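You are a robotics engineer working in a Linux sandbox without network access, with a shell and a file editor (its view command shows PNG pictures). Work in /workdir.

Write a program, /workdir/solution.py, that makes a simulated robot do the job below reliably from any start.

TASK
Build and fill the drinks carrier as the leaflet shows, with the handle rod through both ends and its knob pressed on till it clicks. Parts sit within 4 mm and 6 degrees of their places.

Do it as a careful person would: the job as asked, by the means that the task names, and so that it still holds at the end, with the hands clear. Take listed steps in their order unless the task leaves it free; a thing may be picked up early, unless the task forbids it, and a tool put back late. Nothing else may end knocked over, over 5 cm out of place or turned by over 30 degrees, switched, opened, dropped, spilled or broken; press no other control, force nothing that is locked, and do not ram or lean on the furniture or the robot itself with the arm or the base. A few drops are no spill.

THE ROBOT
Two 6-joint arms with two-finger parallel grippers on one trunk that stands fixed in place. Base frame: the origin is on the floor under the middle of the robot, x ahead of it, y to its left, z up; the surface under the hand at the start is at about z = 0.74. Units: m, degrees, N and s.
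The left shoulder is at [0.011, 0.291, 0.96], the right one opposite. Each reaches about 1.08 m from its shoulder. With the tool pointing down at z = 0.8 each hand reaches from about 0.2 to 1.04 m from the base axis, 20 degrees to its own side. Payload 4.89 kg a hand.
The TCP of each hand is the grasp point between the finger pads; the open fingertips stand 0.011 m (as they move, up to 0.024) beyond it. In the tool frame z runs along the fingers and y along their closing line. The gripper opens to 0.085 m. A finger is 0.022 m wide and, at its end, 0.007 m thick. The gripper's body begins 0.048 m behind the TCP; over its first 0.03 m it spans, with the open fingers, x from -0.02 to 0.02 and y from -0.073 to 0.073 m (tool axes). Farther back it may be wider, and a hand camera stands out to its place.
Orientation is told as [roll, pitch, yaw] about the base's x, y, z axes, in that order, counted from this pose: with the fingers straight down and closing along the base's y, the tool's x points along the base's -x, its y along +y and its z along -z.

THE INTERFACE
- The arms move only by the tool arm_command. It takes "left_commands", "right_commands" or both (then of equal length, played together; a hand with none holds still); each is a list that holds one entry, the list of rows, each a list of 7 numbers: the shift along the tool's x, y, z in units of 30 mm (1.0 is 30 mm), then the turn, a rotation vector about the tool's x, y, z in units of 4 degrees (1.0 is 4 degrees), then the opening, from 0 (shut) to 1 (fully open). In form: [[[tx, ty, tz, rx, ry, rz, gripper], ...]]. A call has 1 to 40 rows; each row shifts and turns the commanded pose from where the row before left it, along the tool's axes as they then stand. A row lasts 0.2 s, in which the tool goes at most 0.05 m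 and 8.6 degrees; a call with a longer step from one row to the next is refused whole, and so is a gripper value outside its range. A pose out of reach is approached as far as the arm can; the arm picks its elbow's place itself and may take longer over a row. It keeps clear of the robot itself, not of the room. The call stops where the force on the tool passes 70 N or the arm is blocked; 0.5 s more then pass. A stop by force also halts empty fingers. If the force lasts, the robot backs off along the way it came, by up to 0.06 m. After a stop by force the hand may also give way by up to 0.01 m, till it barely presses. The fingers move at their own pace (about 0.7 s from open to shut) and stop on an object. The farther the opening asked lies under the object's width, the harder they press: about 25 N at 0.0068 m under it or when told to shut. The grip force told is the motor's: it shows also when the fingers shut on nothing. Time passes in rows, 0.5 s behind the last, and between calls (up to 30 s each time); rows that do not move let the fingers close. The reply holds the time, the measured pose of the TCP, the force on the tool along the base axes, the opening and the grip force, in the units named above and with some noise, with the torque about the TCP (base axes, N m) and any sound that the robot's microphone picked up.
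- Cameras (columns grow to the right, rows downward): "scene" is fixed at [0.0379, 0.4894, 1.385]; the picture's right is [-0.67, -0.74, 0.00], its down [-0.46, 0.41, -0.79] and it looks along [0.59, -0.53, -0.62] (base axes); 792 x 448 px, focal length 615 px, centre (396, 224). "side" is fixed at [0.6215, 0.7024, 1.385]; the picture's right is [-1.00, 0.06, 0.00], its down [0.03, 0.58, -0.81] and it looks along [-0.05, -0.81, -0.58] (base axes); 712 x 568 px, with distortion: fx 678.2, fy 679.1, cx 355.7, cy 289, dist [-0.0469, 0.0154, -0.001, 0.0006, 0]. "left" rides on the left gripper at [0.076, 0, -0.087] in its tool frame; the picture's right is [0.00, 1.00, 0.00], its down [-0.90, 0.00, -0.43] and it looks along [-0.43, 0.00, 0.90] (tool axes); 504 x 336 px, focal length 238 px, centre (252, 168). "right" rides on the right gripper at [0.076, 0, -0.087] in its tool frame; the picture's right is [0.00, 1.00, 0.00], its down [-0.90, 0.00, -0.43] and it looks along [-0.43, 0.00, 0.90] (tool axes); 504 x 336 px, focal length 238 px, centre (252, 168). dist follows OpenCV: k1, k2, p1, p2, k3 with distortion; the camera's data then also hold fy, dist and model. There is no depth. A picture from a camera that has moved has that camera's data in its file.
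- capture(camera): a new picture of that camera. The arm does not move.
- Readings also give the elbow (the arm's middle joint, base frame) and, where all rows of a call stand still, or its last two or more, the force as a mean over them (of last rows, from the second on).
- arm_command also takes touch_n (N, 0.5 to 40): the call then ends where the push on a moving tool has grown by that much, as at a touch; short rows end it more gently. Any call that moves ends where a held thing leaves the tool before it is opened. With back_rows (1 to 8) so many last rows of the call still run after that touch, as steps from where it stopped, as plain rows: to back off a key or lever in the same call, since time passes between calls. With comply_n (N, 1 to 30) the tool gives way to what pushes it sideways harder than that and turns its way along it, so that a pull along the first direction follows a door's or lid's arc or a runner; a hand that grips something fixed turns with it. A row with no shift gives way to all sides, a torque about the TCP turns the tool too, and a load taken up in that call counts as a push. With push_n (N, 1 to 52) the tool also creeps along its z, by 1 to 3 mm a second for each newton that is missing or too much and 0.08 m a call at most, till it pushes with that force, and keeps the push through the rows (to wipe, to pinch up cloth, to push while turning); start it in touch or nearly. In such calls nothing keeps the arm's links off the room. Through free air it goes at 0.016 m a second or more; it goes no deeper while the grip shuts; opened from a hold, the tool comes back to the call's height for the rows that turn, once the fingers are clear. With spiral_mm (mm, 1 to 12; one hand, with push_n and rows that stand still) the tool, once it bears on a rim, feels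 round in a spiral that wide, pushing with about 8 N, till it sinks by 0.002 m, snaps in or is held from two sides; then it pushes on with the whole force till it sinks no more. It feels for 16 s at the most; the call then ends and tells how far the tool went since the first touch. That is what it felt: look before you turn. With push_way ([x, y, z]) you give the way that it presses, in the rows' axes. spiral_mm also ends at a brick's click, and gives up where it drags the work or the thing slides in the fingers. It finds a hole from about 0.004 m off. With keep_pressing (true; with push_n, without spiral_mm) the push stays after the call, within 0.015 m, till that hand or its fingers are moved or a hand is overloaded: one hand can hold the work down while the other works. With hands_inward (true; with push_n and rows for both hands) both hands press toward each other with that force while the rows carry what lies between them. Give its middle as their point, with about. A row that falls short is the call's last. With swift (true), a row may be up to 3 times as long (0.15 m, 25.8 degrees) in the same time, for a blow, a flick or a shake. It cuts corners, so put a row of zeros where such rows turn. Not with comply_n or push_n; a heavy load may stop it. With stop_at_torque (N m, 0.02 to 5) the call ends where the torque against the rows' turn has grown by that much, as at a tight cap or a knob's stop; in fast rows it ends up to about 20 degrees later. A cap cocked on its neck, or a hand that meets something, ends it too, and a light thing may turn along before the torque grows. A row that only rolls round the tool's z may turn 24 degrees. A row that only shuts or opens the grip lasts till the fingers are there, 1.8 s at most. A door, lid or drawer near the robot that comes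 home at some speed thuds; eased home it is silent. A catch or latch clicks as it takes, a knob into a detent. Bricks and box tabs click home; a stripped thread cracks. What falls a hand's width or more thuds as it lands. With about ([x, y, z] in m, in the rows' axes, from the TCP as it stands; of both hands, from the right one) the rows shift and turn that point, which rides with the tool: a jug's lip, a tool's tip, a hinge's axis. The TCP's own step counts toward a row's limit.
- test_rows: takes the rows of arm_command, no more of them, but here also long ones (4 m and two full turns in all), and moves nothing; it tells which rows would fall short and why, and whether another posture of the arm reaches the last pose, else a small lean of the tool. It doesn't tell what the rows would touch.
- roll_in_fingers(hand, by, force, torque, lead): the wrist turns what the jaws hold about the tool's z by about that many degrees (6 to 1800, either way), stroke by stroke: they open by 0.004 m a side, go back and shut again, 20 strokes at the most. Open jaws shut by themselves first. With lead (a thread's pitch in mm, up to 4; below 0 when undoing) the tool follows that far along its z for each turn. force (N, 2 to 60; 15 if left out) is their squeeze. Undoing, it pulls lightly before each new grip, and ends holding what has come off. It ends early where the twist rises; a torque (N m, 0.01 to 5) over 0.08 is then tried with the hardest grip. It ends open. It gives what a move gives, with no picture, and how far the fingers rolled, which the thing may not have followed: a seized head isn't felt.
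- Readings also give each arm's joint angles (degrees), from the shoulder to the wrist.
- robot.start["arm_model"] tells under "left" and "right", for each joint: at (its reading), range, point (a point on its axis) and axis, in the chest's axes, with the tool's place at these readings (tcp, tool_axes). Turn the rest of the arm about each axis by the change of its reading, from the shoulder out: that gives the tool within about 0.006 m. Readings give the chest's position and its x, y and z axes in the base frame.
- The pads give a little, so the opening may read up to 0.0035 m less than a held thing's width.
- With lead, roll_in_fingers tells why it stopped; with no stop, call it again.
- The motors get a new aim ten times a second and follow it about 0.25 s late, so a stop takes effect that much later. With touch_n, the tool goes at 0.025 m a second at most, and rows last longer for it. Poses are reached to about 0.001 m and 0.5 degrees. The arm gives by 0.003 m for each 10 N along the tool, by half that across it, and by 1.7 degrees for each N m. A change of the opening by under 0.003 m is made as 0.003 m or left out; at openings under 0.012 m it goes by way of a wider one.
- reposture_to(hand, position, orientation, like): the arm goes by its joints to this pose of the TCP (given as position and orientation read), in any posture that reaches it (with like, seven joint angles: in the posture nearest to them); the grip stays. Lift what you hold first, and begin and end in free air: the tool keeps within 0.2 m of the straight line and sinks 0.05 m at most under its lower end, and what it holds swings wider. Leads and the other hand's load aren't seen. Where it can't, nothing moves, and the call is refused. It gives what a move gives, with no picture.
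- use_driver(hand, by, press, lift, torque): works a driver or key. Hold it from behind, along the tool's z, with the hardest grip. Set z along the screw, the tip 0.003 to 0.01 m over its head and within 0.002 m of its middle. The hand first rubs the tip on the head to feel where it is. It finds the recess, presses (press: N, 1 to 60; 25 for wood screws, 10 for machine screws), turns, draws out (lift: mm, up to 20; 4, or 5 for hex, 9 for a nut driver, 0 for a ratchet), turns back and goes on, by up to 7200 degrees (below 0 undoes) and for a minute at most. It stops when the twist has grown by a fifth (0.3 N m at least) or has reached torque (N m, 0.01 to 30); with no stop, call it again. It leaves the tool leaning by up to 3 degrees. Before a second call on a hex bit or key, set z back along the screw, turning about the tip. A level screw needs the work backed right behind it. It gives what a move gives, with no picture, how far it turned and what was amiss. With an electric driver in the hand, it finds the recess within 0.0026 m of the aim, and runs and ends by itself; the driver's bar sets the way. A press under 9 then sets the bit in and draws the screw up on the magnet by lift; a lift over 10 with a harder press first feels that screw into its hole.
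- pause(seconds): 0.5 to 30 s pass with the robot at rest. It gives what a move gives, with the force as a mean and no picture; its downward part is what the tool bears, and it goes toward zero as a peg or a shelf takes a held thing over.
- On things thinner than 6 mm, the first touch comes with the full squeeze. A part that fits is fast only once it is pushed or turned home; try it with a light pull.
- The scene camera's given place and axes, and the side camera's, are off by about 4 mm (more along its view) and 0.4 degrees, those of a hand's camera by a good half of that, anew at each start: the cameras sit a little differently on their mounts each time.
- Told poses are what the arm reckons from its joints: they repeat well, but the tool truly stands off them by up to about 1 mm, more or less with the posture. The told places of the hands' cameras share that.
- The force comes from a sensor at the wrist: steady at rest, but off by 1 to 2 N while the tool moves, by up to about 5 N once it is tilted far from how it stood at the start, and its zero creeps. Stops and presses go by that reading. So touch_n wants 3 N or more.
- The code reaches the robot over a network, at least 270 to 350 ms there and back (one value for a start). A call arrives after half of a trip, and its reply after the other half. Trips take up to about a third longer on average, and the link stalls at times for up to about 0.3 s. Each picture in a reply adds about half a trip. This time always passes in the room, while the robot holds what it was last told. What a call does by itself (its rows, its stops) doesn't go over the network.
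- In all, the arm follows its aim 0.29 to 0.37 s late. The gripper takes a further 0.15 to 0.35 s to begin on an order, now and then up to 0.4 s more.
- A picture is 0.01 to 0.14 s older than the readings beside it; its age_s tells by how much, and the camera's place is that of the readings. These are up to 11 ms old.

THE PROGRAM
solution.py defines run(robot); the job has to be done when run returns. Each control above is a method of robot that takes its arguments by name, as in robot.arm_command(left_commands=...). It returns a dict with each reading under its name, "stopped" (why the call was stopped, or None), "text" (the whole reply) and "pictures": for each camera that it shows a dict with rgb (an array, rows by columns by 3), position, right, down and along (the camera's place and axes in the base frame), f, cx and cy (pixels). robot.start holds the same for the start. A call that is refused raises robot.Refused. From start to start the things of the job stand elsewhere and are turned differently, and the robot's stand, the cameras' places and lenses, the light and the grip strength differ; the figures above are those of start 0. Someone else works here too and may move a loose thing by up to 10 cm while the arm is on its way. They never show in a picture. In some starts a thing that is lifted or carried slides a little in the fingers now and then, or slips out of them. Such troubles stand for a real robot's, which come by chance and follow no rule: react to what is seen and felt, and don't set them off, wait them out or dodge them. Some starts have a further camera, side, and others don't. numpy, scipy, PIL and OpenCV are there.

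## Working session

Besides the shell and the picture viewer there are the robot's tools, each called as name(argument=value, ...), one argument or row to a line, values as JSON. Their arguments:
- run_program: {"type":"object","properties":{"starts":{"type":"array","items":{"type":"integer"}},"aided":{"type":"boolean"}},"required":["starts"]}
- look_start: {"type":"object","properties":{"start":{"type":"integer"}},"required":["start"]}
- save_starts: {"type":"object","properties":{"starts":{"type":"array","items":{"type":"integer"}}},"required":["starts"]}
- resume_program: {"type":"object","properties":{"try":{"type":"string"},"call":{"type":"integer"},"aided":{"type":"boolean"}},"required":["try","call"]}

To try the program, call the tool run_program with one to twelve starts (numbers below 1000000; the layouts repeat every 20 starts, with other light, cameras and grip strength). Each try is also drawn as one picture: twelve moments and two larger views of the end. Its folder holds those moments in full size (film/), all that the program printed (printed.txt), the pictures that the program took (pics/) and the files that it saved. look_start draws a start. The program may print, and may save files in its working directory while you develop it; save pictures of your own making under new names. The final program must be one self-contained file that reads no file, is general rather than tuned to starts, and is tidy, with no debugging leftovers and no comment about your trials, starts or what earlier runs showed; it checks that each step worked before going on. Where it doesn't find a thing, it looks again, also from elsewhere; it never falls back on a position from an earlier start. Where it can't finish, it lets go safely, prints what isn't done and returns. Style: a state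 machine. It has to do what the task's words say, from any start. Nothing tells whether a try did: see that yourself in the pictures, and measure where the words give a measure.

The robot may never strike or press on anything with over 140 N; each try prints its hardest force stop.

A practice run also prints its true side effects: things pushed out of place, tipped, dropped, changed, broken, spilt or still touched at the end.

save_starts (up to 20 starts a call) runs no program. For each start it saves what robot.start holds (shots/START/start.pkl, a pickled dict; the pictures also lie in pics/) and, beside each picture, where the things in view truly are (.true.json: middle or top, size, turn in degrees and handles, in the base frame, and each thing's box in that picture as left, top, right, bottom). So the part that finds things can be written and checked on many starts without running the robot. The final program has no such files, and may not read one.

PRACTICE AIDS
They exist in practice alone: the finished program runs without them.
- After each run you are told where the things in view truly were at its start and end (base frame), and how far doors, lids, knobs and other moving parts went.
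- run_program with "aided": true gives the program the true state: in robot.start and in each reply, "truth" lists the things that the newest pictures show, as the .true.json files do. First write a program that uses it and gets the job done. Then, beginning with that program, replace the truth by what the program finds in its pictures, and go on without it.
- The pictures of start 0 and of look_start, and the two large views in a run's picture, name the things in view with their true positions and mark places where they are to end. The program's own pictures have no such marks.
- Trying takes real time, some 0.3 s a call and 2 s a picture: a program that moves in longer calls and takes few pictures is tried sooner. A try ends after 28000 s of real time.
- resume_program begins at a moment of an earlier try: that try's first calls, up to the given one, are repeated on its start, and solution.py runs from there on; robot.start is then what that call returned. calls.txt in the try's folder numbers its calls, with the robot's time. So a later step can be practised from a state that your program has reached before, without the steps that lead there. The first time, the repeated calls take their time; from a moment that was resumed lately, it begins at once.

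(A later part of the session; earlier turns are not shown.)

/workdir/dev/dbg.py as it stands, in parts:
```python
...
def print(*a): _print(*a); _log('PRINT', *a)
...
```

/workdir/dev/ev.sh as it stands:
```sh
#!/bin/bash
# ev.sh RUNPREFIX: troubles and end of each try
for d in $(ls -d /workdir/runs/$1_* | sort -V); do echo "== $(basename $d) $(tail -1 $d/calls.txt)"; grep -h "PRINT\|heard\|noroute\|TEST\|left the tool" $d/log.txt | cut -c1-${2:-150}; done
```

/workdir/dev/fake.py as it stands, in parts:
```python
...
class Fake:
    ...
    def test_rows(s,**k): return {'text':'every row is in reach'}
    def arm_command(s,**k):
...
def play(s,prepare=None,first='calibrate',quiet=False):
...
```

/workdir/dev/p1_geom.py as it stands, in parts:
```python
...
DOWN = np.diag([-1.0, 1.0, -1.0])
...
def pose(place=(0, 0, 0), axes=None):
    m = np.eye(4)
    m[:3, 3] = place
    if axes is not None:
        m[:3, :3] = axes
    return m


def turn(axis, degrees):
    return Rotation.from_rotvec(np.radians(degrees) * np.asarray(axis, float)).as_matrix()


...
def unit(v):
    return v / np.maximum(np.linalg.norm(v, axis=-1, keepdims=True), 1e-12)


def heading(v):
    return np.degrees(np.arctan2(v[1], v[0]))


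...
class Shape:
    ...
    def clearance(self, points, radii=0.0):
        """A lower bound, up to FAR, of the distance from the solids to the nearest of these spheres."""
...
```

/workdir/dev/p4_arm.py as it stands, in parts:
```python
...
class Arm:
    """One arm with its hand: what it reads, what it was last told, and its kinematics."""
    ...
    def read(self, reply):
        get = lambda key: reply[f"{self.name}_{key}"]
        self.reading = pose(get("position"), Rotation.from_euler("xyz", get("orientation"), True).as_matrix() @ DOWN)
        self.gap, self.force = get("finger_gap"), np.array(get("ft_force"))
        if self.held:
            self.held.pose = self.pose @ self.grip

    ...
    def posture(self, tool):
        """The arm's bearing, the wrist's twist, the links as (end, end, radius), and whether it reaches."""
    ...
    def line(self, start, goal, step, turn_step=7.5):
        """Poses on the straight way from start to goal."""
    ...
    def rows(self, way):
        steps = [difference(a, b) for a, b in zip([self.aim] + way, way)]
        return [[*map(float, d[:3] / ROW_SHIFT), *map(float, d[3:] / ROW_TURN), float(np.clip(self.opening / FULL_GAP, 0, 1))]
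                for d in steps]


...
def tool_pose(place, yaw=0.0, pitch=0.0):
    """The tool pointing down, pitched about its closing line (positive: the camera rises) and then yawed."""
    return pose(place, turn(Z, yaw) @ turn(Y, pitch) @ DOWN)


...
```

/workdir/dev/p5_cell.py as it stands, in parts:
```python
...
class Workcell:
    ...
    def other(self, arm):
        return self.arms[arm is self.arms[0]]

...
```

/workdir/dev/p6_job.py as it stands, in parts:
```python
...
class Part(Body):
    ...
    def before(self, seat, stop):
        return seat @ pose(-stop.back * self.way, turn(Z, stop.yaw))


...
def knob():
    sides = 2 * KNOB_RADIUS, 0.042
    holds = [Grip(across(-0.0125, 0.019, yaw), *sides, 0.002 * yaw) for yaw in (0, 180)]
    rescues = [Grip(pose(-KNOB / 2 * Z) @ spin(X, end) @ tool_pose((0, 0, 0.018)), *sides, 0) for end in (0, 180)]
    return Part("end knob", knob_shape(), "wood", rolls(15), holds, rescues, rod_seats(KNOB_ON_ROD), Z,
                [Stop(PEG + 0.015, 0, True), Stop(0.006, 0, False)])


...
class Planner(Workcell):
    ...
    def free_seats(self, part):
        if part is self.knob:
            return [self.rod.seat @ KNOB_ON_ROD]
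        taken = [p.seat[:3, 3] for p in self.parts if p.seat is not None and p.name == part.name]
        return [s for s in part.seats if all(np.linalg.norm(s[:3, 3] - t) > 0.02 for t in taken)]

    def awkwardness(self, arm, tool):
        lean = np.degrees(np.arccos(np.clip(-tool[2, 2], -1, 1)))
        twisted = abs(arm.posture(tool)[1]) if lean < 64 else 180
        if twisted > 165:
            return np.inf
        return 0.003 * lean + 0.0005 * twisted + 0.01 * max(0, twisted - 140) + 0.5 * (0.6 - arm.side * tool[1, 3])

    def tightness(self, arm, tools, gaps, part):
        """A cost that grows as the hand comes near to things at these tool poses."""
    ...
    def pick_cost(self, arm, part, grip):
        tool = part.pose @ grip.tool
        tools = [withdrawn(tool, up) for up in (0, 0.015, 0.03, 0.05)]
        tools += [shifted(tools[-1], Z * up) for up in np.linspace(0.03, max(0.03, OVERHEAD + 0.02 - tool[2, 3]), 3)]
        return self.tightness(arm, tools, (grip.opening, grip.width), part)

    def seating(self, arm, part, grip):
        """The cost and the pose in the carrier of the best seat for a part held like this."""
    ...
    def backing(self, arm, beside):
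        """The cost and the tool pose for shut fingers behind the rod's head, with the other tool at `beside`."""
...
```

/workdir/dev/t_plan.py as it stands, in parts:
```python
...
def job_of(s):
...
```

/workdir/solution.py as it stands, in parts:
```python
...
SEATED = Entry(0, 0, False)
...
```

```bash
cd /workdir; ls; ls runs | tail -30; cat dev/t_plan.py dev/mont.py; ls runs/011_start0 | head -80 | tr '\n' ' '; cat runs/011_start0/log.txt | cut -c1-200 | head -150
```

```text
dev
pics
runs
shots
solution.py
start0
tmp
005_start7
005_start8
005_start9
006_start10
006_start11
006_start12
006_start13
006_start14
006_start15
006_start16
006_start17
006_start18
006_start19
007_start8
008_start8
009_start1
009_start12
009_start3
009_start6
010_start1
010_start6
010_start8
011_start0
011_start10
011_start11
011_start2
011_start4
011_start5
011_start7
011_start9
from base import *
class R: pass
def job_of(s):
    r=R(); r.start=pickle.load(open(f'/workdir/shots/{s}/start.pkl','rb')); j=Job(r)
    S=load(f'00{5 if s<10 else 6}_start{s}'); T={}
    for x in S:
        for t in x['reply']['truth']: T.setdefault(t['name'],{})[tuple(t['centre'])]=t
    T={k:list(v.values()) for k,v in T.items()}
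    up=lambda t,dy,z=TABLE: upright(*t['centre'][:2],z,t['yaw']+dy)
    j.carrier.pose=up(T['drinks carrier'][0],0); j.leaflet.pose=up(T['carrier leaflet'][0],90)@pose((-.0965,0,0))
    j.handle_board.pose=up(T['handle board'][0],90); j.knob_board.pose=up(T['knob board'][0],90)
    j.short.pose=up(T['short divider'][0],0,.7785); j.long.pose=up(T['long divider'][0],0,.7785)
    for b,t in zip(j.bottles,T['zobo bottle']+T['kunu bottle']): b.pose=up(t,0,.7485)
    j.rod.pose=j.handle_board.pose @ lying(-0.1, 0.078, 0.031, -90); j.knob.pose=j.knob_board.pose @ lying(-0.1, 0.041, 0.031, 90)
    return j
if __name__=='__main__':
  for s in map(int,sys.argv[1:]):
    j=job_of(s); txt=''; t0=time.time()
    for p in j.parts:
        try: pl=j.make_plan(p,j.arms)
        except Trouble as e: txt+=f' | {e}'; p.seat=p.seats[0]; p.pose=j.carrier.pose@p.seat; continue
        a=pl.arm; t=p.pose@pl.grasp; r1=min(j.clearance(a,shifted(t,Z*u),g,[p]) for u in(0,.02,.05) for g in(p.opening,p.width))
        G=min((tt@pl.grasp for tt in p.turns),key=lambda g:min(np.abs(g-gg).max() for gg,_ in p.grips))
        at=j.carrier.pose@pl.seat; r2=min(j.clearance(a,x@G,p.opening,[p]) for x in [at]+[p.before(at,e) for e in p.entry])
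        lean=np.degrees(np.arccos(min(1,-(at@G)[2,2])))
        if p not in j.bottles or min(r1,r2)<.008: txt+=f' | {p.name[:5]} {a.name[0]} {r1*1000:.0f}/{r2*1000:.0f} o{G[0,3]*1000:.0f} l{lean:.0f}'
        p.seat=pl.seat; p.pose=at
    print(s,txt,f'{time.time()-t0:.0f}s')
import cv2, numpy as np, pickle, sys
def mont(ims, cols, out, scale=1.0, labels=None):
    ims=[cv2.resize(i,None,fx=scale,fy=scale,interpolation=cv2.INTER_CUBIC if scale>1 else cv2.INTER_AREA) for i in ims]
    H=max(i.shape[0] for i in ims); W=max(i.shape[1] for i in ims)
    rows=(len(ims)+cols-1)//cols
    o=np.zeros((rows*H,cols*W,3),np.uint8)
    for k,i in enumerate(ims):
        i=np.ascontiguousarray(i)
        if labels: cv2.putText(i,str(labels[k]),(4,16),0,0.5,(255,0,255),1,cv2.LINE_AA)
        o[k//cols*H:k//cols*H+i.shape[0],k%cols*W:k%cols*W+i.shape[1]]=i
    cv2.imwrite(out,o[...,::-1],[1,92] if out.endswith('jpg') else [])
def load(run):
    S=pickle.load(open(f'/workdir/runs/{run}/shots.pkl','rb'))
    return S
def pic(s): return s['reply']['pictures'][s['cam']]
calls.txt f000.pkl f001.pkl f002.pkl f003.pkl f004.pkl f005.pkl f006.pkl f007.pkl f008.pkl f009.pkl f010.pkl f011.pkl f012.pkl f013.pkl f014.pkl f015.pkl f016.pkl f017.pkl f018.pkl f019.pkl f020.pkl f021.pkl f022.pkl f023.pkl f024.pkl f025.pkl f026.pkl f027.pkl f028.pkl f029.pkl f030.pkl f031.pkl f032.pkl f033.pkl f034.pkl f035.pkl f036.pkl f037.pkl f038.pkl f039.pkl f040.pkl f041.pkl f042.pkl f043.pkl f044.pkl f045.pkl f046.pkl f047.pkl f048.pkl f049.pkl f050.pkl f051.pkl f052.pkl f053.pkl f054.pkl f055.pkl f056.pkl f057.pkl f058.pkl f059.pkl f060.pkl f061.pkl f062.pkl f063.pkl f064.pkl f065.pkl f066.pkl f067.pkl f068.pkl f069.pkl f070.pkl f071.pkl f072.pkl f073.pkl f074.pkl f075.pkl film film.png log.txt [0 0s]       truth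 zobo bottle [0.577, 0.108, 0.81] yaw -137.0 tilt 0
[0 0s]       truth kunu bottle [0.56, -0.424, 0.81] yaw 57.0 tilt 0
[0 0s] SURVEY   cpu 0
[8 14s] CALIBRATE   cpu 11
[9 29s]   noroute left [[(60, 60, 12)], [(60, 60, 0), (60, 60, -15), (60, 60, -31), (60, 60, -48), (60, -1000, -66)], [(60, 60, -66), (60, 60, -66), (60, 60, -66)]]
[31 75s] FETCH short divider  cpu 13
[31 75s]   plan right grasp [ 0.  0. 20.] [ -0.   -0.    0.  -89.7] room 14.3 seat [ 0.  0. 38.]
[33 81s]   fit#0 short divider 1v 0.88/198 moved [-8.5 -0.8  0.5] [0.  0.1 0.1] err [ 0.4 -1.1  0.4] tilt 0.1/0
[33 81s]   plan right grasp [ 0.  0. 20.] [ -0.1  -0.    0.  -89.7] room 14.8 seat [ 0.  0. 38.]
[35 86s]   fit#1 short divider 2v 0.80/390 moved [ 1.  -0.   0.1] [ 0.  -0.   0.1] err [ 0.4 -0.2  0.5] tilt 0.1/0
[41 98s]       truth short divider [0.713, -0.336, 0.819] yaw -90.0 tilt 0
[41 98s] CARRY short divider  cpu 14
[42 103s]       truth short divider [0.596, -0.075, 0.958] yaw -95.0 tilt 0
[42 103s] ALIGN short divider 0 cpu 14
[46 108s]   fit#2 carrier 2v 0.81/810 moved [ 0.1 -0.  -0.2] [ 0.  -0.   0.1] err [ 0.3 -0.4  0.3] tilt 0.1/0
[46 108s]   fit#3 short divider 2v 0.81/230 moved [-0.6 -0.4 -0.5] [-0.1 -0.4  0.3] err [ 0.2 -0.1 -0.3] tilt 0.6/0
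[49 119s]       truth short divider [0.595, -0.075, 0.837] yaw -95.0 tilt 1
[49 119s] ALIGN short divider 1 cpu 16
[53 125s]   fit#4 carrier 2v 0.75/632 moved [-0.2 -0.   0.1] [-0.1  0.  -0.1] err [ 0.5 -0.5  0.4] tilt 0.1/0
[53 125s]   fit#5 short divider 2v 0.81/174 moved [ 0.4 -0.1 -0.4] [0.  0.4 0.2] err [ 0.4 -0.4 -0.1] tilt 0.7/1
[56 130s] INSERT short divider  cpu 17
[57 138s]       truth short divider [0.595, -0.074, 0.778] yaw -96.0 tilt 0
[57 138s]   move right {'touch_n': 4} F [-0.4, -0.3, 0.2] gap 0.0059 stopped in row 32 (right hand): the force on the tool changed by as much as was asked
[57 138s] RELEASE short divider  cpu 17
[61 146s]   fit#6 carrier 1v 0.84/546 moved [0.3 0.2 0. ] [ 0.   0.  -0.1] err [ 0.2 -0.6  0.4] tilt 0.1/0
[61 146s]   fit#7 short divider 1v 0.93/168 moved [-0.9 -0.1  0. ] [-0.2 -0.2 -0.3] err [ 0.1 -1.5 -0.1] tilt 0.3/0
[61 146s] FETCH long divider  cpu 17
[61 146s]   plan left grasp [36. -0. 35.] [ 20.   -0.8   0.  -92.2] room 27.0 seat [ 0.  0. 38.]
[63 153s]   fit#8 long divider 1v 0.80/160 moved [-9.7 -2.4 -0.1] [ 0.   0.  -0.2] err [ 0.4 -4.8  1.1] tilt 0.0/0
[63 153s]   plan left grasp [36. -0. 35.] [ 20.   -0.8   0.  -92.4] room 26.9 seat [ 0.  0. 38.]
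[65 157s]   fit#9 long divider 2v 0.85/282 moved [3.5 0.  0. ] [ 0.   0.  -0.1] err [ 0.5 -1.2  1.1] tilt 0.0/0
[71 169s]       truth long divider [0.7, 0.153, 0.819] yaw -93.0 tilt 0
[71 169s] CARRY long divider  cpu 18
[73 180s]       truth long divider [0.595, -0.074, 0.955] yaw -165.0 tilt 2
[73 180s] ALIGN long divider 0 cpu 18
[77 187s]   fit#10 carrier 2v 0.82/619 moved [-0.   0.1  0.2] [ 0.   0.1 -0. ] err [ 0.1 -0.7  0.6] tilt 0.0/0
[77 187s]   fit#11 long divider 2v 0.72/231 moved [ 1.6  0.3 -3.1] [ 0.2 -3.1 -0.2] err [0.  0.  0.5] tilt 3.2/2
[78 189s]       truth long divider [0.595, -0.074, 0.957] yaw -165.0 tilt 1
[82 192s]   fit#12 carrier 2v 0.85/616 moved [ 0.1 -0.1  0. ] [ 0.   0.  -0.1] err [-0.1 -0.6  0.6] tilt 0.1/0
[82 192s]   fit#13 long divider 2v 0.72/228 moved [-0.2 -0.   0.3] [0.1 0.3 0.1] err [ 0.2 -0.   1.4] tilt 0.2/1
[86 204s]       truth long divider [0.595, -0.075, 0.849] yaw -165.0 tilt 1
[86 204s] ALIGN long divider 1 cpu 20
[90 208s]   fit#14 carrier 2v 0.72/616 moved [ 0.1  0.1 -0.1] [ 0.  -0.1 -0.2] err [-0.1 -0.6  0.5] tilt 0.1/0
[90 208s]   fit#15 long divider 2v 0.75/223 moved [-0.1  0.1 -0.6] [-0.1  0.1 -0.3] err [-0.6  0.1  0.8] tilt 0.3/1
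[92 212s]       truth long divider [0.595, -0.075, 0.852] yaw -165.0 tilt 1
[94 216s] ALIGN long divider 2 cpu 22
[95 218s]       truth long divider [0.596, -0.075, 0.847] yaw 175.0 tilt 1
[97 220s] INSERT long divider  cpu 22
[98 228s]       truth long divider [0.596, -0.074, 0.779] yaw 175.0 tilt 1
[98 228s]   move left {'touch_n': 4} F [-0.3, -0.4, -0.6] gap 0.0059 stopped in row 37 (left hand): the force on the tool changed by as much as was asked
[98 228s] RELEASE long divider  cpu 22
[102 236s]   fit#16 carrier 1v 0.84/532 moved [-0.4  0.2  0. ] [-0.1  0.   0.4] err [0.2 0.1 0.6] tilt 0.1/0
[102 236s]   fit#17 long divider 1v 0.88/128 moved [ 3.3 -0.3  0.2] [-0.4 -0.5 -0.1] err [ 2.4 -0.5  0.2] tilt 0.6/0
[102 236s] FETCH zobo bottle  cpu 22
[102 236s]   plan left grasp [  0.    0.  124.5] [  0.  -0.   0. -30.] room 60.0 seat [-37. -34.   8.]
[104 243s]   fit#18 zobo bottle 1v 0.79/125 moved [ 2.1 -5.7  0. ] [ 0. -0.  0.] err [ 0.6 -0.1 -0.2] tilt 0.0/0
[104 243s]   plan left grasp [  0.    0.  124.5] [  0.  -0.   0. -30.] room 60.0 seat [-37. -34.   8.]
[106 247s]   fit#19 zobo bottle 2v 0.79/250 moved [ 0.  -0.1 -0. ] [ 0. -0. -0.] err [ 0.6 -0.2 -0.2] tilt 0.1/0
[110 257s]       truth zobo bottle [0.574, 0.101, 0.81] yaw -134.0 tilt 0
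[110 257s]   move left {} F [0.0, 0.5, -0.8] gap 0.0 stopped in row 7 (left hand): the held thing left the tool
[110 257s] PRINT the zobo bottle slipped out of the fingers
[110 257s] RECOVER zobo bottle  cpu 23
[114 264s] SURVEY zobo bottle  cpu 23
[122 282s] FETCH zobo bottle  cpu 32
[122 282s]   plan left grasp [  0.    0.  124.5] [ 0. -0.  0. -0.] room 60.0 seat [-37. -34.   8.]
[124 295s]   fit#20 zobo bottle 1v 0.82/125 moved [ 0.7 -0.3  0.3] [0.1 0.  3.5] err [-0.2 -0.3 -0. ] tilt 0.1/0
[124 295s]   plan left grasp [  0.    0.  124.5] [ 0.1  0.  -0.   3.5] room 60.0 seat [-37. -34.   8.]
[126 299s]   fit#21 zobo bottle 2v 0.81/250 moved [ 0.1 -0.   0. ] [ 0.  -0.  -0.1] err [-0.2 -0.3 -0. ] tilt 0.1/0
[132 311s]       truth zobo bottle [0.601, 0.236, 0.85] yaw 38.0 tilt 0
[132 311s] CARRY zobo bottle  cpu 32
[133 316s]       truth zobo bottle [0.637, -0.044, 0.985] yaw -2.0 tilt 0
[133 316s] ALIGN zobo bottle 0 cpu 32
[137 323s]   fit#22 carrier 2v 0.87/573 moved [-0.1  0.6  0.3] [-0.1  0.   0.2] err [0.2 0.4 0.4] tilt 0.1/0
[137 323s]   fit#23 zobo bottle 2v 0.80/200 moved [ 1.1  0.1 -1.3] [ 0.  -0.3  0. ] err [0.1 0.  0.4] tilt 0.1/0
[138 325s]       truth zobo bottle [0.635, -0.045, 0.989] yaw -2.0 tilt 0
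[141 334s]       truth zobo bottle [0.635, -0.044, 0.889] yaw -2.0 tilt 0
[141 334s] ALIGN zobo bottle 1 cpu 33
[145 338s]   fit#24 carrier 2v 0.81/596 moved [-0.3  0.3 -0.1] [0. 0. 0.] err [0.4 0.1 0.3] tilt 0.1/0
[145 338s]   fit#25 zobo bottle 2v 0.80/201 moved [ 0.4 -0.2  0.4] [-0.1 -0.1 -0. ] err [-0.2  0.3  0.2] tilt 0.2/0
[149 348s]       truth zobo bottle [0.635, -0.043, 0.819] yaw -2.0 tilt 1
[149 348s] ALIGN zobo bottle 2 cpu 35
[153 352s]   fit#26 carrier 2v 0.81/569 moved [ 0.4 -0.4  0.2] [0.  0.  0.1] err [-0.1  0.6  0.5] tilt 0.1/0
[153 352s]   fit#27 zobo bottle 2v 0.84/148 moved [-0.6  0.5 -0.4] [0.1 0.1 0. ] err [-0.1  0.3  0.2] tilt 0.6/1
[155 357s]       truth zobo bottle [0.636, -0.045, 0.821] yaw -3.0 tilt 1
[156 358s] INSERT zobo bottle  cpu 36
[157 361s]       truth zobo bottle [0.635, -0.043, 0.809] yaw -2.0 tilt 1
[157 361s]   move left {'touch_n': 4} F [0.5, 0.5, -1.4] gap 0.03 stopped in row 7 (left hand): the force on the tool changed by as much as was asked
[157 361s] RELEASE zobo bottle  cpu 36
[161 367s]   fit#28 carrier 1v 0.88/478 moved [-0.7  0.4 -0.5] [ 0.  -0.  -0.1] err [0.6 0.1 0. ] tilt 0.1/0
[161 367s]   fit#29 zobo bottle 1v 0.85/122 moved [-1.4  0.5  0.5] [-0.   0.2 -0. ] err [-0.2 -0.2 -0.3] tilt 0.1/0
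[161 367s] FETCH zobo bottle  cpu 36
[161 367s]   plan left grasp [  0.    0.  124.5] [ -0.  -0.   0. -30.] room 60.0 seat [37. 34.  8.]
[163 371s]   fit#30 zobo bottle 1v 0.79/125 moved [ 0.5 -0.2  0. ] [ 0. -0.  0.] err [-0.   0.3 -0.1] tilt 0.0/0
[163 371s]   plan left grasp [  0.    0.  124.5] [  0.  -0.   0. -30.] room 60.0 seat [37. 34.  8.]
[165 374s]   fit#31 zobo bottle 2v 0.81/250 moved [0.  0.1 0. ] [ 0. -0. -0.] err [-0.1  0.3 -0.1] tilt 0.1/0
[171 387s]       truth zobo bottle [0.573, 0.102, 0.85] yaw -134.0 tilt 0
[171 387s] CARRY zobo bottle  cpu 37
[173 397s]       truth zobo bottle [0.554, -0.106, 0.987] yaw -169.0 tilt 1
[173 397s] ALIGN zobo bottle 0 cpu 37
[177 404s]   fit#32 carrier 2v 0.85/722 moved [ 0.4 -0.1  0.2] [ 0.  -0.  -0.1] err [0.3 0.3 0.2] tilt 0.0/0
[177 404s]   fit#33 zobo bottle 2v 0.75/209 moved [-1.3 -0.1 -0. ] [-0.3  0.2  0. ] err [-0.  -0.9  0.1] tilt 0.3/1
[178 407s]       truth zobo bottle [0.555, -0.105, 0.989] yaw -169.0 tilt 0
[181 415s]       truth zobo bottle [0.556, -0.104, 0.889] yaw -169.0 tilt 1
[181 415s] ALIGN zobo bottle 1 cpu 38
[183 415s]   fit#34 carrier 2v 0.83/653 moved [ 0.1 -0.   0.1] [ 0.  -0.1 -0. ] err [0.3 0.3 0.3] tilt 0.0/0
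[183 415s]   fit#35 zobo bottle 2v 0.82/180 moved [0.1 0.2 0.2] [-0.1 -0.  -0. ] err [ 0.9 -0.4  0.2] tilt 0.4/1
[186 421s]       truth zobo bottle [0.554, -0.105, 0.888] yaw -169.0 tilt 1
[187 426s]       truth zobo bottle [0.555, -0.104, 0.819] yaw -169.0 tilt 1
[187 426s] ALIGN zobo bottle 2 cpu 39
[191 430s]   fit#36 carrier 2v 0.78/609 moved [ 0.3 -0.1  0. ] [ 0.1 -0.  -0. ] err [0.  0.6 0.3] tilt 0.1/0
[191 430s]   fit#37 zobo bottle 2v 0.84/125 moved [ 0.1  0.4 -0.1] [ 0.1 -0.1 -0. ] err [ 0.5 -0.2 -0.4] tilt 0.4/1
[193 434s]       truth zobo bottle [0.555, -0.105, 0.821] yaw -169.0 tilt 1
[194 435s] INSERT zobo bottle  cpu 40
[195 438s]       truth zobo bottle [0.555, -0.106, 0.809] yaw -169.0 tilt 0
[195 438s]   move left {'touch_n': 4} F [0.4, -0.2, 0.1] gap 0.0296 stopped in row 8 (left hand): the force on the tool changed by as much as was asked
[195 438s] RELEASE zobo bottle  cpu 40
[199 443s]   fit#38 carrier 1v 0.90/469 moved [-0.   0.1  0.1] [-0.1 -0.   0. ] err [0.1 0.4 0.3] tilt 0.1/0
[199 443s]   fit#39 zobo bottle 1v 0.84/119 moved [ 0.2 -0.9  0.6] [ 0.3 -0.   0. ] err [ 0.6 -0.2  0.2] tilt 0.2/0
[199 443s] FETCH kunu bottle  cpu 41
[199 443s]   plan right grasp [  0.    0.  124.5] [-0.  0.  0. -0.] room 48.8 seat [-37.  34.   8.]
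[201 450s]   fit#40 kunu bottle 1v 0.94/125 moved [-0.8 -0.   0.1] [ 0.  0. -0.] err [ 0.6  0.9 -0.2] tilt 0.0/0
[201 450s]   plan right grasp [  0.    0.  124.5] [-0.  0.  0. -0.] room 48.8 seat [-37.  34.   8.]
[203 453s]   fit#41 kunu bottle 2v 0.91/250 moved [-0.1 -0.2  0.1] [-0. -0.  0.] err [ 0.5  0.7 -0.1] tilt 0.0/0
[207 463s]       truth kunu bottle [0.585, -0.314, 0.85] yaw 76.0 tilt 0
[207 463s] CARRY kunu bottle  cpu 41
[209 473s]       truth kunu bottle [0.629, -0.112, 0.987] yaw 101.0 tilt 0
[209 473s] ALIGN kunu bottle 0 cpu 41
[213 479s]   fit#42 carrier 2v 0.88/517 moved [-0.1  0.1  0.1] [0.  0.  0.2] err [0.1 0.3 0.5] tilt 0.1/0
[213 479s]   fit#43 kunu bottle 2v 0.87/198 moved [-0.3  0.3 -0.8] [0.  0.3 0. ] err [ 0.3  0.6 -0.2] tilt 0.2/0
[215 483s]       truth kunu bottle [0.629, -0.112, 0.989] yaw 101.0 tilt 0
[216 489s]       truth kunu bottle [0.629, -0.112, 0.89] yaw 101.0 tilt 0
[216 489s] ALIGN kunu bottle 1 cpu 42
[220 493s]   fit#44 carrier 2v 0.86/564 moved [ 0.2  0.1 -0.1] [-0.  0. -0.] err [-0.1  0.2  0.4] tilt 0.1/0
[220 493s]   fit#45 kunu bottle 2v 0.84/201 moved [-0.3 -0.  -0.2] [-0.1 -0.  -0. ] err [-0.4  0.  -0.9] tilt 0.3/0
[224 503s]       truth kunu bottle [0.629, -0.111, 0.822] yaw 101.0 tilt 0
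[224 503s] ALIGN kunu bottle 2 cpu 44
[226 503s]   fit#46 carrier 2v 0.83/451 moved [-0.  -0.3 -0.3] [-0.  -0.1  0.1] err [0.  0.5 0.1] tilt 0.1/0
[226 503s]   fit#47 kunu bottle 2v 0.84/156 moved [-0.3  0.   0.8] [ 0. -0.  0.] err [-0.6 -0.3  0.8] tilt 0.3/0
[227 506s]       truth kunu bottle [0.629, -0.111, 0.82] yaw 101.0 tilt 0
[229 508s] INSERT kunu bottle  cpu 44
[230 511s]       truth kunu bottle [0.629, -0.112, 0.809] yaw 101.0 tilt 0
[230 511s]   move right {'touch_n': 4} F [-0.7, -0.7, 0.2] gap 0.0296 stopped in row 7 (right hand): the force on the tool changed by as much as was asked
[230 511s] RELEASE kunu bottle  cpu 44
[234 517s]   fit#48 carrier 1v 0.89/446 moved [0.1 0.1 0.1] [ 0.   0.1 -0.1] err [-0.2  0.4  0.2] tilt 0.1/0
[234 517s]   fit#49 kunu bottle 1v 0.95/125 moved [0.1 0.1 0.6] [-0.   0.2 -0. ] err [-0.1  0.4  0.1] tilt 0.2/0
[234 517s] FETCH kunu bottle  cpu 45
[234 517s]   plan right grasp [  0.    0.  124.5] [ -0.   0.   0. -30.] room 60.0 seat [ 37. -34.   8.]
[236 521s]   fit#50 kunu bottle 1v 0.95/125 moved [-1.3  0.2  0.1] [-0.  0.  0.] err [ 0.6  0.8 -0.3] tilt 0.0/0
[236 521s]   plan right grasp [  0.    0.  124.5] [ -0.   0.   0. -30.] room 60.0 seat [ 37. -34.   8.]
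[238 525s]   fit#51 kunu bottle 2v 0.94/250 moved [-0.1 -0.   0.2] [-0.  0.  0.] err [ 0.5  0.8 -0.1] tilt 0.1/0
```

View /workdir/start0/pics/000_side.png

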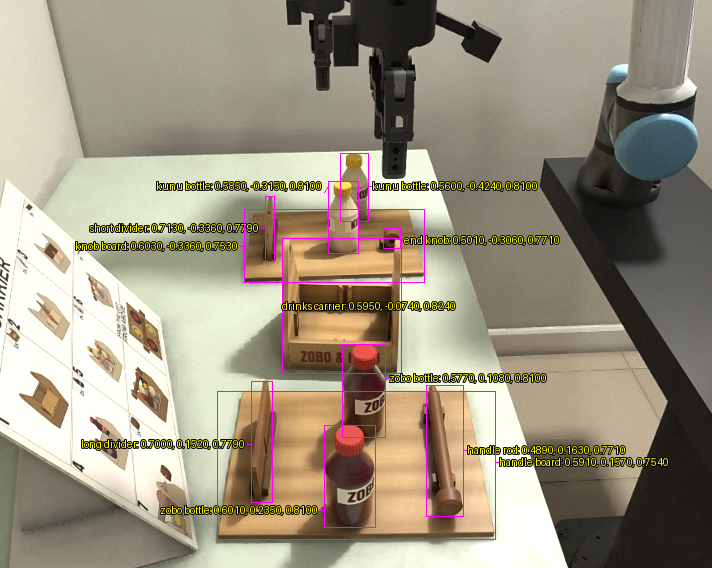

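```bash
cd /workdir/dev; cat > t.py <<'E'
from fake import *
for s in (2,18):
    j,txt=play(s); print(s,txt)
    print('carrier',j.carrier.pose[:3,3],heading(j.carrier.pose[:3,0]),'rod dir',heading(j.rod.pose[:3,2]),'knob',j.knob.pose[:3,3],heading(j.knob.pose[:3,2]))
    p=j.knob
    for arm in j.arms:
        for g in p.holds:
            best=[]
            for t in p.turns:
                gg=g._replace(tool=t@g.tool); a=j.awkwardness(arm,p.pose@gg.tool)
                if a<np.inf: best.append((round(a,2),round(j.pick_cost(arm,p,gg),2),round(1000*j.clearance(arm,p.pose@gg.tool,g.opening,[p]),1)))
            print(arm.name,'pick',sorted(best)[:5])
            print('   seat',j.seating(arm,p,g)[0])
            seats=[seat@t for seat in j.free_seats(p) for t in p.turns]
            for c,k in sorted((j.awkwardness(arm,j.carrier.pose@s_@g.tool),k) for k,s_ in enumerate(seats))[:6]:
                tools=[p.before(j.carrier.pose@seats[k],st)@g.tool for st in [SEATED]+p.stops]
                print('      ',round(c,2),round(j.tightness(arm,tools,(g.opening,g.width),p),2),round(j.backing(j.other(arm),tools)[0],2),end=';')
            print()
E
python t.py
```

```text
2  shor:r long:l zobo:l zobo:l kunu:r kunu:r hand:l TROUBLE in fetch end knob: no grip suits the end knob rows 1307 calls 135 cpu 23
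carrier [ 0.405 -0.042  0.74 ] -106.99999999999999 rod dir -106.99999999999999 knob [ 0.268 -0.259  0.771] 93.99999999999999
left pick [(np.float64(0.63), inf, np.float64(-1.7)), (np.float64(0.64), inf, np.float64(-1.6)), (np.float64(0.66), inf, np.float64(0.5)), (np.float64(0.68), inf, np.float64(-4.4)), (np.float64(0.68), inf, np.float64(3.1))]
   seat 1.4122586673203954
       0.43 0.46 inf;       0.47 0.46 inf;       0.47 0.46 inf;       0.51 0.46 inf;       0.52 0.46 0.44;       0.56 0.46 inf;
left pick [(np.float64(0.45), inf, np.float64(3.1)), (np.float64(0.49), inf, np.float64(0.5)), (np.float64(0.5), inf, np.float64(0.5)), (np.float64(0.53), inf, np.float64(-13.7)), (np.float64(0.54), inf, np.float64(-1.7))]
   seat 1.3796661897330396
       0.4 0.46 inf;       0.44 0.46 inf;       0.44 0.46 inf;       0.48 0.46 0.44;       0.49 0.46 inf;       0.53 0.46 0.4;
right pick [(np.float64(0.21), inf, -1000.0), (np.float64(0.25), inf, -1000.0), (np.float64(0.25), inf, np.float64(0.5)), (np.float64(0.3), inf, -1000.0), (np.float64(0.3), inf, np.float64(-1.7))]
   seat 1.0244312987553645
       0.26 0.46 0.31;       0.3 0.46 0.31;       0.31 0.46 0.31;       0.34 0.46 0.31;       0.35 0.46 0.31;       0.39 0.46 0.31;
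right pick [(np.float64(0.21), inf, -1000.0), (np.float64(0.25), inf, -1000.0), (np.float64(0.25), inf, np.float64(0.5)), (np.float64(0.3), inf, -1000.0), (np.float64(0.3), inf, np.float64(-1.7))]
   seat 1.1883923427704333
       0.3 0.46 0.44;       0.34 0.46 0.4;       0.35 0.46 0.4;       0.38 0.46 0.35;       0.42 0.46 0.35;       0.42 0.46 0.31;
18  shor:r long:l zobo:l zobo:l kunu:r kunu:r hand:l TROUBLE in fetch end knob: no grip suits the end knob rows 1248 calls 138 cpu 29
carrier [ 0.483 -0.093  0.74 ] -68.00000000000001 rod dir -68.00000000000001 knob [ 0.321 -0.285  0.771] 81.99999999999999
left pick [(np.float64(0.54), inf, np.float64(3.1)), (np.float64(0.56), inf, np.float64(0.5)), (np.float64(0.61), inf, np.float64(-1.7)), (np.float64(0.62), inf, np.float64(0.5)), (np.float64(0.65), inf, np.float64(-1.6))]
   seat 1.4124047965860997
       0.57 0.46 0.39;       0.59 0.46 0.48;       0.6 0.46 0.43;       0.61 0.46 0.48;       0.63 inf 0.53;       0.7 0.46 0.52;
left pick [(np.float64(0.47), inf, np.float64(3.1)), (np.float64(0.51), inf, np.float64(0.5)), (np.float64(0.52), inf, np.float64(0.5)), (np.float64(0.55), inf, np.float64(-1.7)), (np.float64(0.56), inf, np.float64(-1.7))]
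   seat 1.348625104820669
       0.4 0.46 0.49;       0.45 0.46 0.53;       0.45 0.46 0.44;       0.49 0.46 inf;       0.5 0.46 0.4;       0.54 0.46 inf;
right pick [(np.float64(0.19), inf, -1000.0), (np.float64(0.24), inf, -1000.0), (np.float64(0.24), inf, np.float64(0.5)), (np.float64(0.28), inf, -1000.0), (np.float64(0.28), inf, np.float64(-1.7))]
   seat 1.0306877891206023
       0.26 0.46 0.31;       0.3 0.46 0.31;       0.31 0.46 0.31;       0.35 0.46 0.31;       0.35 0.46 0.31;       0.39 0.46 0.31;
right pick [(np.float64(0.2), inf, -1000.0), (np.float64(0.24), inf, -1000.0), (np.float64(0.24), inf, np.float64(0.5)), (np.float64(0.29), inf, -1000.0), (np.float64(0.29), inf, np.float64(-1.7))]
   seat 1.1521474306178856
       0.25 0.46 0.44;       0.29 0.46 0.41;       0.3 0.46 0.4;       0.34 0.46 0.36;       0.34 0.46 0.36;       0.38 0.46 0.31;
```

```bash
cd /workdir/dev; cat > t.py <<'E'
from fake import *
j=job_of(2); m=j.robot.start['arm_model']['right']
print({k:np.round(v,3).tolist() if k!='names' else v for k,v in m.items()})
a=j.arms[1]; print(a.upper,a.fore,a.wrist,a.tool,a.offsets)
def detail(self,tool):
        z = tool[:3, 2]
        centre = tool[:3, 3] - self.tool * z
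        out = centre - self.base
        bearing = np.arctan2(out[1], out[0]) - np.arcsin(np.clip(self.offsets[2] / np.hypot(*out[:2]), -1, 1))
        ahead, lateral = np.array([np.cos(bearing), np.sin(bearing), 0]), np.array([-np.sin(bearing), np.cos(bearing), 0])
        forward = unit(np.cross(z, lateral))
        wrist = centre - self.wrist * forward
        run, rise = (wrist - self.base) @ ahead, wrist[2] - self.base[2]
        span = np.hypot(run, rise)
        lift = np.arctan2(rise, run) + np.arccos(np.clip((span ** 2 + self.upper ** 2 - self.fore ** 2) / (2 * span * self.upper), -1, 1))
        elbow = self.base + self.upper * (np.cos(lift) * ahead + np.sin(lift) * Z)
        return np.round([np.degrees(bearing),run,rise,span,np.degrees(lift),np.cross(forward, lateral) @ unit(wrist - elbow)],3)
for s in range(20):
    j=job_of(s); a=j.arms[1]; k=j.knob.pose[:3,3]; r=j.rod.pose[:3,3]
    print(s,'knob',k[:2],detail(a,tool_pose(k+.019*Z)),'rod',r[:2],detail(j.arms[0],tool_pose(r+.006*Z))[1:4])
E
python t.py; grep -h "TEST" ../runs/*/log.txt | cut -c1-250 | head; ../dev/ev.sh 011 | head -60
```

```text
== 011_start0 355 774.7 s arm_command
[9 29s]   noroute left [[(60, 60, 12)], [(60, 60, 0), (60, 60, -15), (60, 60, -31), (60, 60, -48), (60, -1000, -66)], [(60, 60, -66), (60, 60, -66), (
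[110 257s]   move left {} F [0.0, 0.5, -0.8] gap 0.0 stopped in row 7 (left hand): the held thing left the tool
[110 257s] PRINT the zobo bottle slipped out of the fingers
[347 762s]   move left {} F [-16.6, 3.2, 3.3] gap 0.0 heard: snap
[353 770s]   noroute left [[(60, 36, 27), (32, 60, 27), (18, 60, 27), (9, 60, 27)], [(52, 60, 22), (60, 60, 17), (60, 60, 10), (60, 60, 2), (60, 60, -
[353 770s] PRINT the left arm cannot get away
== 011_start2 251 548.0 s arm_command
[250 540s]   noroute right [[(60, 60, 40), (60, 60, 40), (60, 60, 40)], [(60, 60, 7), (60, 60, -24), (47, 60, -56), (-11, 60, -88), (-35, 60, -119), (
[251 548s]   noroute right [[(60, 60, 40), (60, 60, 40), (60, 60, 40)], [(60, 60, 7), (60, 60, -24), (60, 60, -56), (60, 60, -88), (43, 60, -119), (13
[251 548s] PRINT there is no clear way for the right arm
== 011_start4 81 198.6 s arm_command
[45 106s]   move right {} F [0.1, -0.2, -0.1] gap 0.0 stopped in row 5 (right hand): the held thing left the tool
[45 106s] PRINT the short divider slipped out of the fingers
[63 152s] PRINT the fingers met something at the short divider
[81 199s] PRINT the fingers met something at the short divider
== 011_start5 240 524.5 s arm_command
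[240 524s]   noroute right [[(60, 60, 3), (60, 60, 3), (60, 60, 3)], [(60, 60, -26), (60, 60, -56), (60, 60, -85), (60, 60, -113), (39, 60, -141)], [(
[240 524s]   noroute right [[(60, 60, 3), (60, 60, 3), (60, 60, 3)], [(60, 60, -26), (60, 60, -56), (60, 60, -85), (60, 60, -113), (39, 60, -141)], [(
[240 524s] PRINT there is no clear way for the right arm
== 011_start7 224 486.3 s arm_command
[224 486s]   move right {} F [0.1, -0.2, 0.0] gap 0.0 stopped in row 7 (right hand): the held thing left the tool
[224 486s] PRINT the kunu bottle slipped out of the fingers
== 011_start9 65 162.9 s arm_command
[9 29s]   noroute left [[(60, 60, 12)], [(60, 60, 0), (60, 60, -13), (60, 60, -28), (60, 60, -44), (60, 60, -61)], [(60, 60, -61), (60, 60, -61), (60,
[64 157s]   noroute left [[(60, 60, -66), (60, 60, -66), (60, 60, -66)], [(60, 60, -67)], [(60, 60, -67), (60, 60, -67), (60, 43, -67), (60, 0, -67)]]
[65 163s]   noroute left [[(60, 60, -66), (60, 60, -66), (60, 60, -66)], [(60, 60, -67)], [(60, 60, -67), (60, 60, -67), (60, 43, -67), (60, 0, -67)]]
[65 163s] PRINT there is no clear way for the left arm
== 011_start10 77 189.1 s arm_command
[77 189s]   noroute left [[(60, 60, -79), (60, 60, -79), (60, 60, -79), (60, 60, -79)], [(60, 60, -54), (60, 60, -28), (60, 60, -3), (60, 60, 21), (60
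[77 189s]   noroute left [[(60, 60, -79), (60, 60, -79), (60, 60, -79), (60, 60, -79)], [(60, 60, -54), (60, 60, -28), (60, 60, -3), (60, 60, 21), (60
[77 189s] PRINT there is no clear way for the left arm
== 011_start11 37 94.4 s capture
[37 94s]   noroute left [[(60, 60, -53), (60, 60, -53), (60, 60, -53)], [(60, 60, -53)], [(60, 60, -53), (60, 60, -53), (60, 38, -53), (60, 0, -53)]]
[37 94s]   noroute left [[(60, 60, -53), (60, 60, -53), (60, 60, -53)], [(60, 60, -53)], [(60, 60, -53), (60, 60, -53), (60, 38, -53), (60, 0, -53)]]
[37 94s] PRINT there is no clear way for the left armTraceback (most recent call last):
  File "/workdir/dev/t.py", line 3, in <module>
    print({k:np.round(v,3).tolist() if k!='names' else v for k,v in m.items()})
             ~~~~~~~~^^^^^
    return _wrapfunc(a, 'round', decimals=decimals, out=out)
    return _wrapit(obj, method, *args, **kwds)
    result = getattr(arr, method)(*args, **kwds)
numpy._core._exceptions._UFuncOutputCastingError: Cannot cast ufunc 'multiply' output from dtype('float64') to dtype('bool') with casting rule 'same_kind'
```

```bash
cd /workdir/dev; sed -i "s/^print({k:np.round.*/print({k:v for k,v in m.items() if k in ('at','range')})/" t.py; python t.py
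```

```text
{'at': [-3.06, 4.92, 0.0, 94.29, 99.19, 90.04, -3.05], 'range': [[-170.0, 170.0], [-95.0, 112.0], [0.0, 0.0], [2.0, 164.0], [-66.0, 273.0], [-170.0, 170.0], [-175.0, 175.0]]}
0.4249773913326929 0.3920061606621601 0.09992675000000001 0.24207448999999998 [0.13800223999999997, 0.006958120000000004, 0.13400631999999996]
0 knob [ 0.503 -0.295] [-1.15   0.34   0.072  0.348 71.94  -0.801] rod [0.495 0.24 ] [0.352 0.059 0.356]
1 knob [ 0.38  -0.175] [17.999  0.28   0.072  0.289 77.677 -0.829] rod [0.385 0.388] [0.198 0.059 0.206]
2 knob [ 0.268 -0.259] [ 7.104  0.127  0.072  0.146 96.681 -0.845] rod [0.269 0.29 ] [0.107 0.059 0.122]
3 knob [ 0.425 -0.193] [13.71   0.309  0.072  0.317 74.916 -0.817] rod [0.415 0.367] [0.233 0.059 0.24 ]
4 knob [ 0.423 -0.103] [24.967  0.363  0.072  0.37  69.833 -0.789] rod [0.44  0.444] [0.257 0.059 0.263]
5 knob [ 0.364 -0.254] [ 5.926  0.219  0.072  0.231 83.976 -0.847] rod [0.304 0.29 ] [0.142 0.059 0.153]
6 knob [ 0.381 -0.239] [ 8.067  0.244  0.072  0.254 81.402 -0.841] rod [0.367 0.346] [0.186 0.059 0.195]
7 knob [ 0.375 -0.184] [16.973  0.27   0.072  0.28  78.693 -0.832] rod [0.37  0.349] [0.189 0.059 0.198]
8 knob [ 0.399 -0.218] [10.881  0.271  0.072  0.28  78.626 -0.832] rod [0.369 0.32 ] [0.196 0.059 0.204]
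9 knob [ 0.396 -0.315] [-4.949  0.226  0.072  0.237 83.285 -0.845] rod [0.351 0.23 ] [0.221 0.059 0.229]
10 knob [ 0.473 -0.197] [11.755  0.349  0.072  0.357 71.086 -0.796] rod [0.44  0.332] [0.266 0.059 0.273]
11 knob [ 0.385 -0.099] [27.579  0.337  0.072  0.344 72.252 -0.803] rod [0.382 0.442] [0.194 0.059 0.203]
12 knob [ 0.378 -0.11 ] [26.666  0.323  0.072  0.331 73.526 -0.81 ] rod [0.374 0.442] [0.185 0.059 0.194]
13 knob [ 0.459 -0.155] [17.398  0.36   0.072  0.367 70.144 -0.79 ] rod [0.441 0.386] [0.258 0.059 0.265]
14 knob [ 0.404 -0.076] [29.068  0.368  0.072  0.375 69.395 -0.786] rod [0.385 0.438] [0.196 0.059 0.205]
15 knob [ 0.367 -0.178] [18.178  0.268  0.072  0.277 78.939 -0.833] rod [0.342 0.402] [0.149 0.059 0.16 ]
16 knob [ 0.341 -0.237] [ 9.444  0.207  0.072  0.219 85.477 -0.849] rod [0.336 0.353] [0.15  0.059 0.162]
17 knob [ 0.368 -0.102] [28.249  0.321  0.072  0.329 73.694 -0.811] rod [0.415 0.454] [0.231 0.059 0.238]
18 knob [ 0.321 -0.285] [ 0.107  0.161  0.072  0.176 91.337 -0.852] rod [0.34  0.226] [0.213 0.059 0.221]
19 knob [ 0.435 -0.299] [-1.985  0.271  0.072  0.28  78.647 -0.832] rod [0.44  0.237] [0.3   0.059 0.306]
```

```bash
cd /workdir/dev; cat p1_geom.py p2_models.py p4_arm.py > ../solution.py; cat >> ../solution.py <<'E'

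import pickle
def run(robot):
    arms=[Arm(n,robot.start) for n in ('left','right')]
    rng=np.random.default_rng(1); out=[]
    ways={a:a.line(a.aim,tool_pose((.42,.45*a.side,1.12)),.03) for a in arms}
    n=max(map(len,ways.values()))+2
    r=robot.arm_command(**{f'{a.name}_commands':[a.rows((w+w[-1:]*n)[:n])] for a,w in ways.items()})
    for a in arms: a.read(r); a.aim=ways[a][-1]
    while len(out)<400:
        a=arms[len(out)%2]
        t=pose((rng.uniform(.2,.42),a.side*rng.uniform(.05,.55),rng.choice([.77,.8,.87,.95,1.1])),
               turn(Z,rng.uniform(-180,180))@turn(X,rng.uniform(-25,25)*rng.integers(2))@turn(Y,rng.uniform(-45,45)*rng.integers(2))@DOWN)
        b,tw,links,ok=a.posture(t); w=links[2][0]-a.base
        if abs(tw)>160 or np.hypot(np.hypot(w[0],w[1])**2-.134**2>0 and np.sqrt(np.hypot(w[0],w[1])**2-.134**2),w[2])>.23: continue
        way=a.line(a.aim,t,.05,15)
        r=robot.test_rows(**{f'{a.name}_commands':[a.rows(way[::-1][::len(way)//40+1][::-1])]})
        out.append((a.name,t,len(way),r['text']))
    pickle.dump(out,open('reach.pkl','wb'))
E
```

```text
(no output)
```

run_program(
  starts=[2],
  aided=true,
)

```text
start 2: the program ran to its end; ended at 124 s after 401 calls; force stops 0; side effects: none; picture: runs/012_start2/film.png
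truly, at the start (base frame, m): drinks carrier middle [0.405, -0.042, 0.824], turned -107.0 degrees; short divider middle [0.481, -0.285, 0.779], turned -86.0 degrees; long divider middle [0.483, 0.223, 0.779], turned -87.0 degrees; zobo bottle middle [0.337, 0.274, 0.81], turned 60.0 degrees; zobo bottle middle [0.4, 0.169, 0.81], turned 49.0 degrees; kunu bottle middle [0.336, -0.256, 0.81], turned -171.0 degrees; kunu bottle middle [0.347, -0.372, 0.81], turned -154.0 degrees; handle rod middle [0.272, 0.212, 0.771], turned 3.0 degrees; end knob middle [0.267, -0.271, 0.771], turned 4.0 degrees; carrier leaflet middle [0.688, 0.182, 0.873], turned -85.0 degrees; handle board middle [0.373, 0.217, 0.754], turned -87.0 degrees; knob board middle [0.371, -0.293, 0.753], turned -86.0 degrees
truly, at the end (base frame, m): drinks carrier middle [0.405, -0.042, 0.824], turned -107.0 degrees; short divider middle [0.481, -0.285, 0.779], turned -86.0 degrees; long divider middle [0.483, 0.223, 0.779], turned -87.0 degrees; zobo bottle middle [0.337, 0.274, 0.81], turned 60.0 degrees; zobo bottle middle [0.4, 0.169, 0.81], turned 49.0 degrees; kunu bottle middle [0.336, -0.256, 0.81], turned -171.0 degrees; kunu bottle middle [0.347, -0.372, 0.81], turned -154.0 degrees; handle rod middle [0.272, 0.212, 0.771], turned 3.0 degrees; end knob middle [0.267, -0.271, 0.771], turned 4.0 degrees; knob board middle [0.371, -0.293, 0.753], turned -86.0 degrees; handle board middle [0.373, 0.217, 0.754], turned -87.0 degrees
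```

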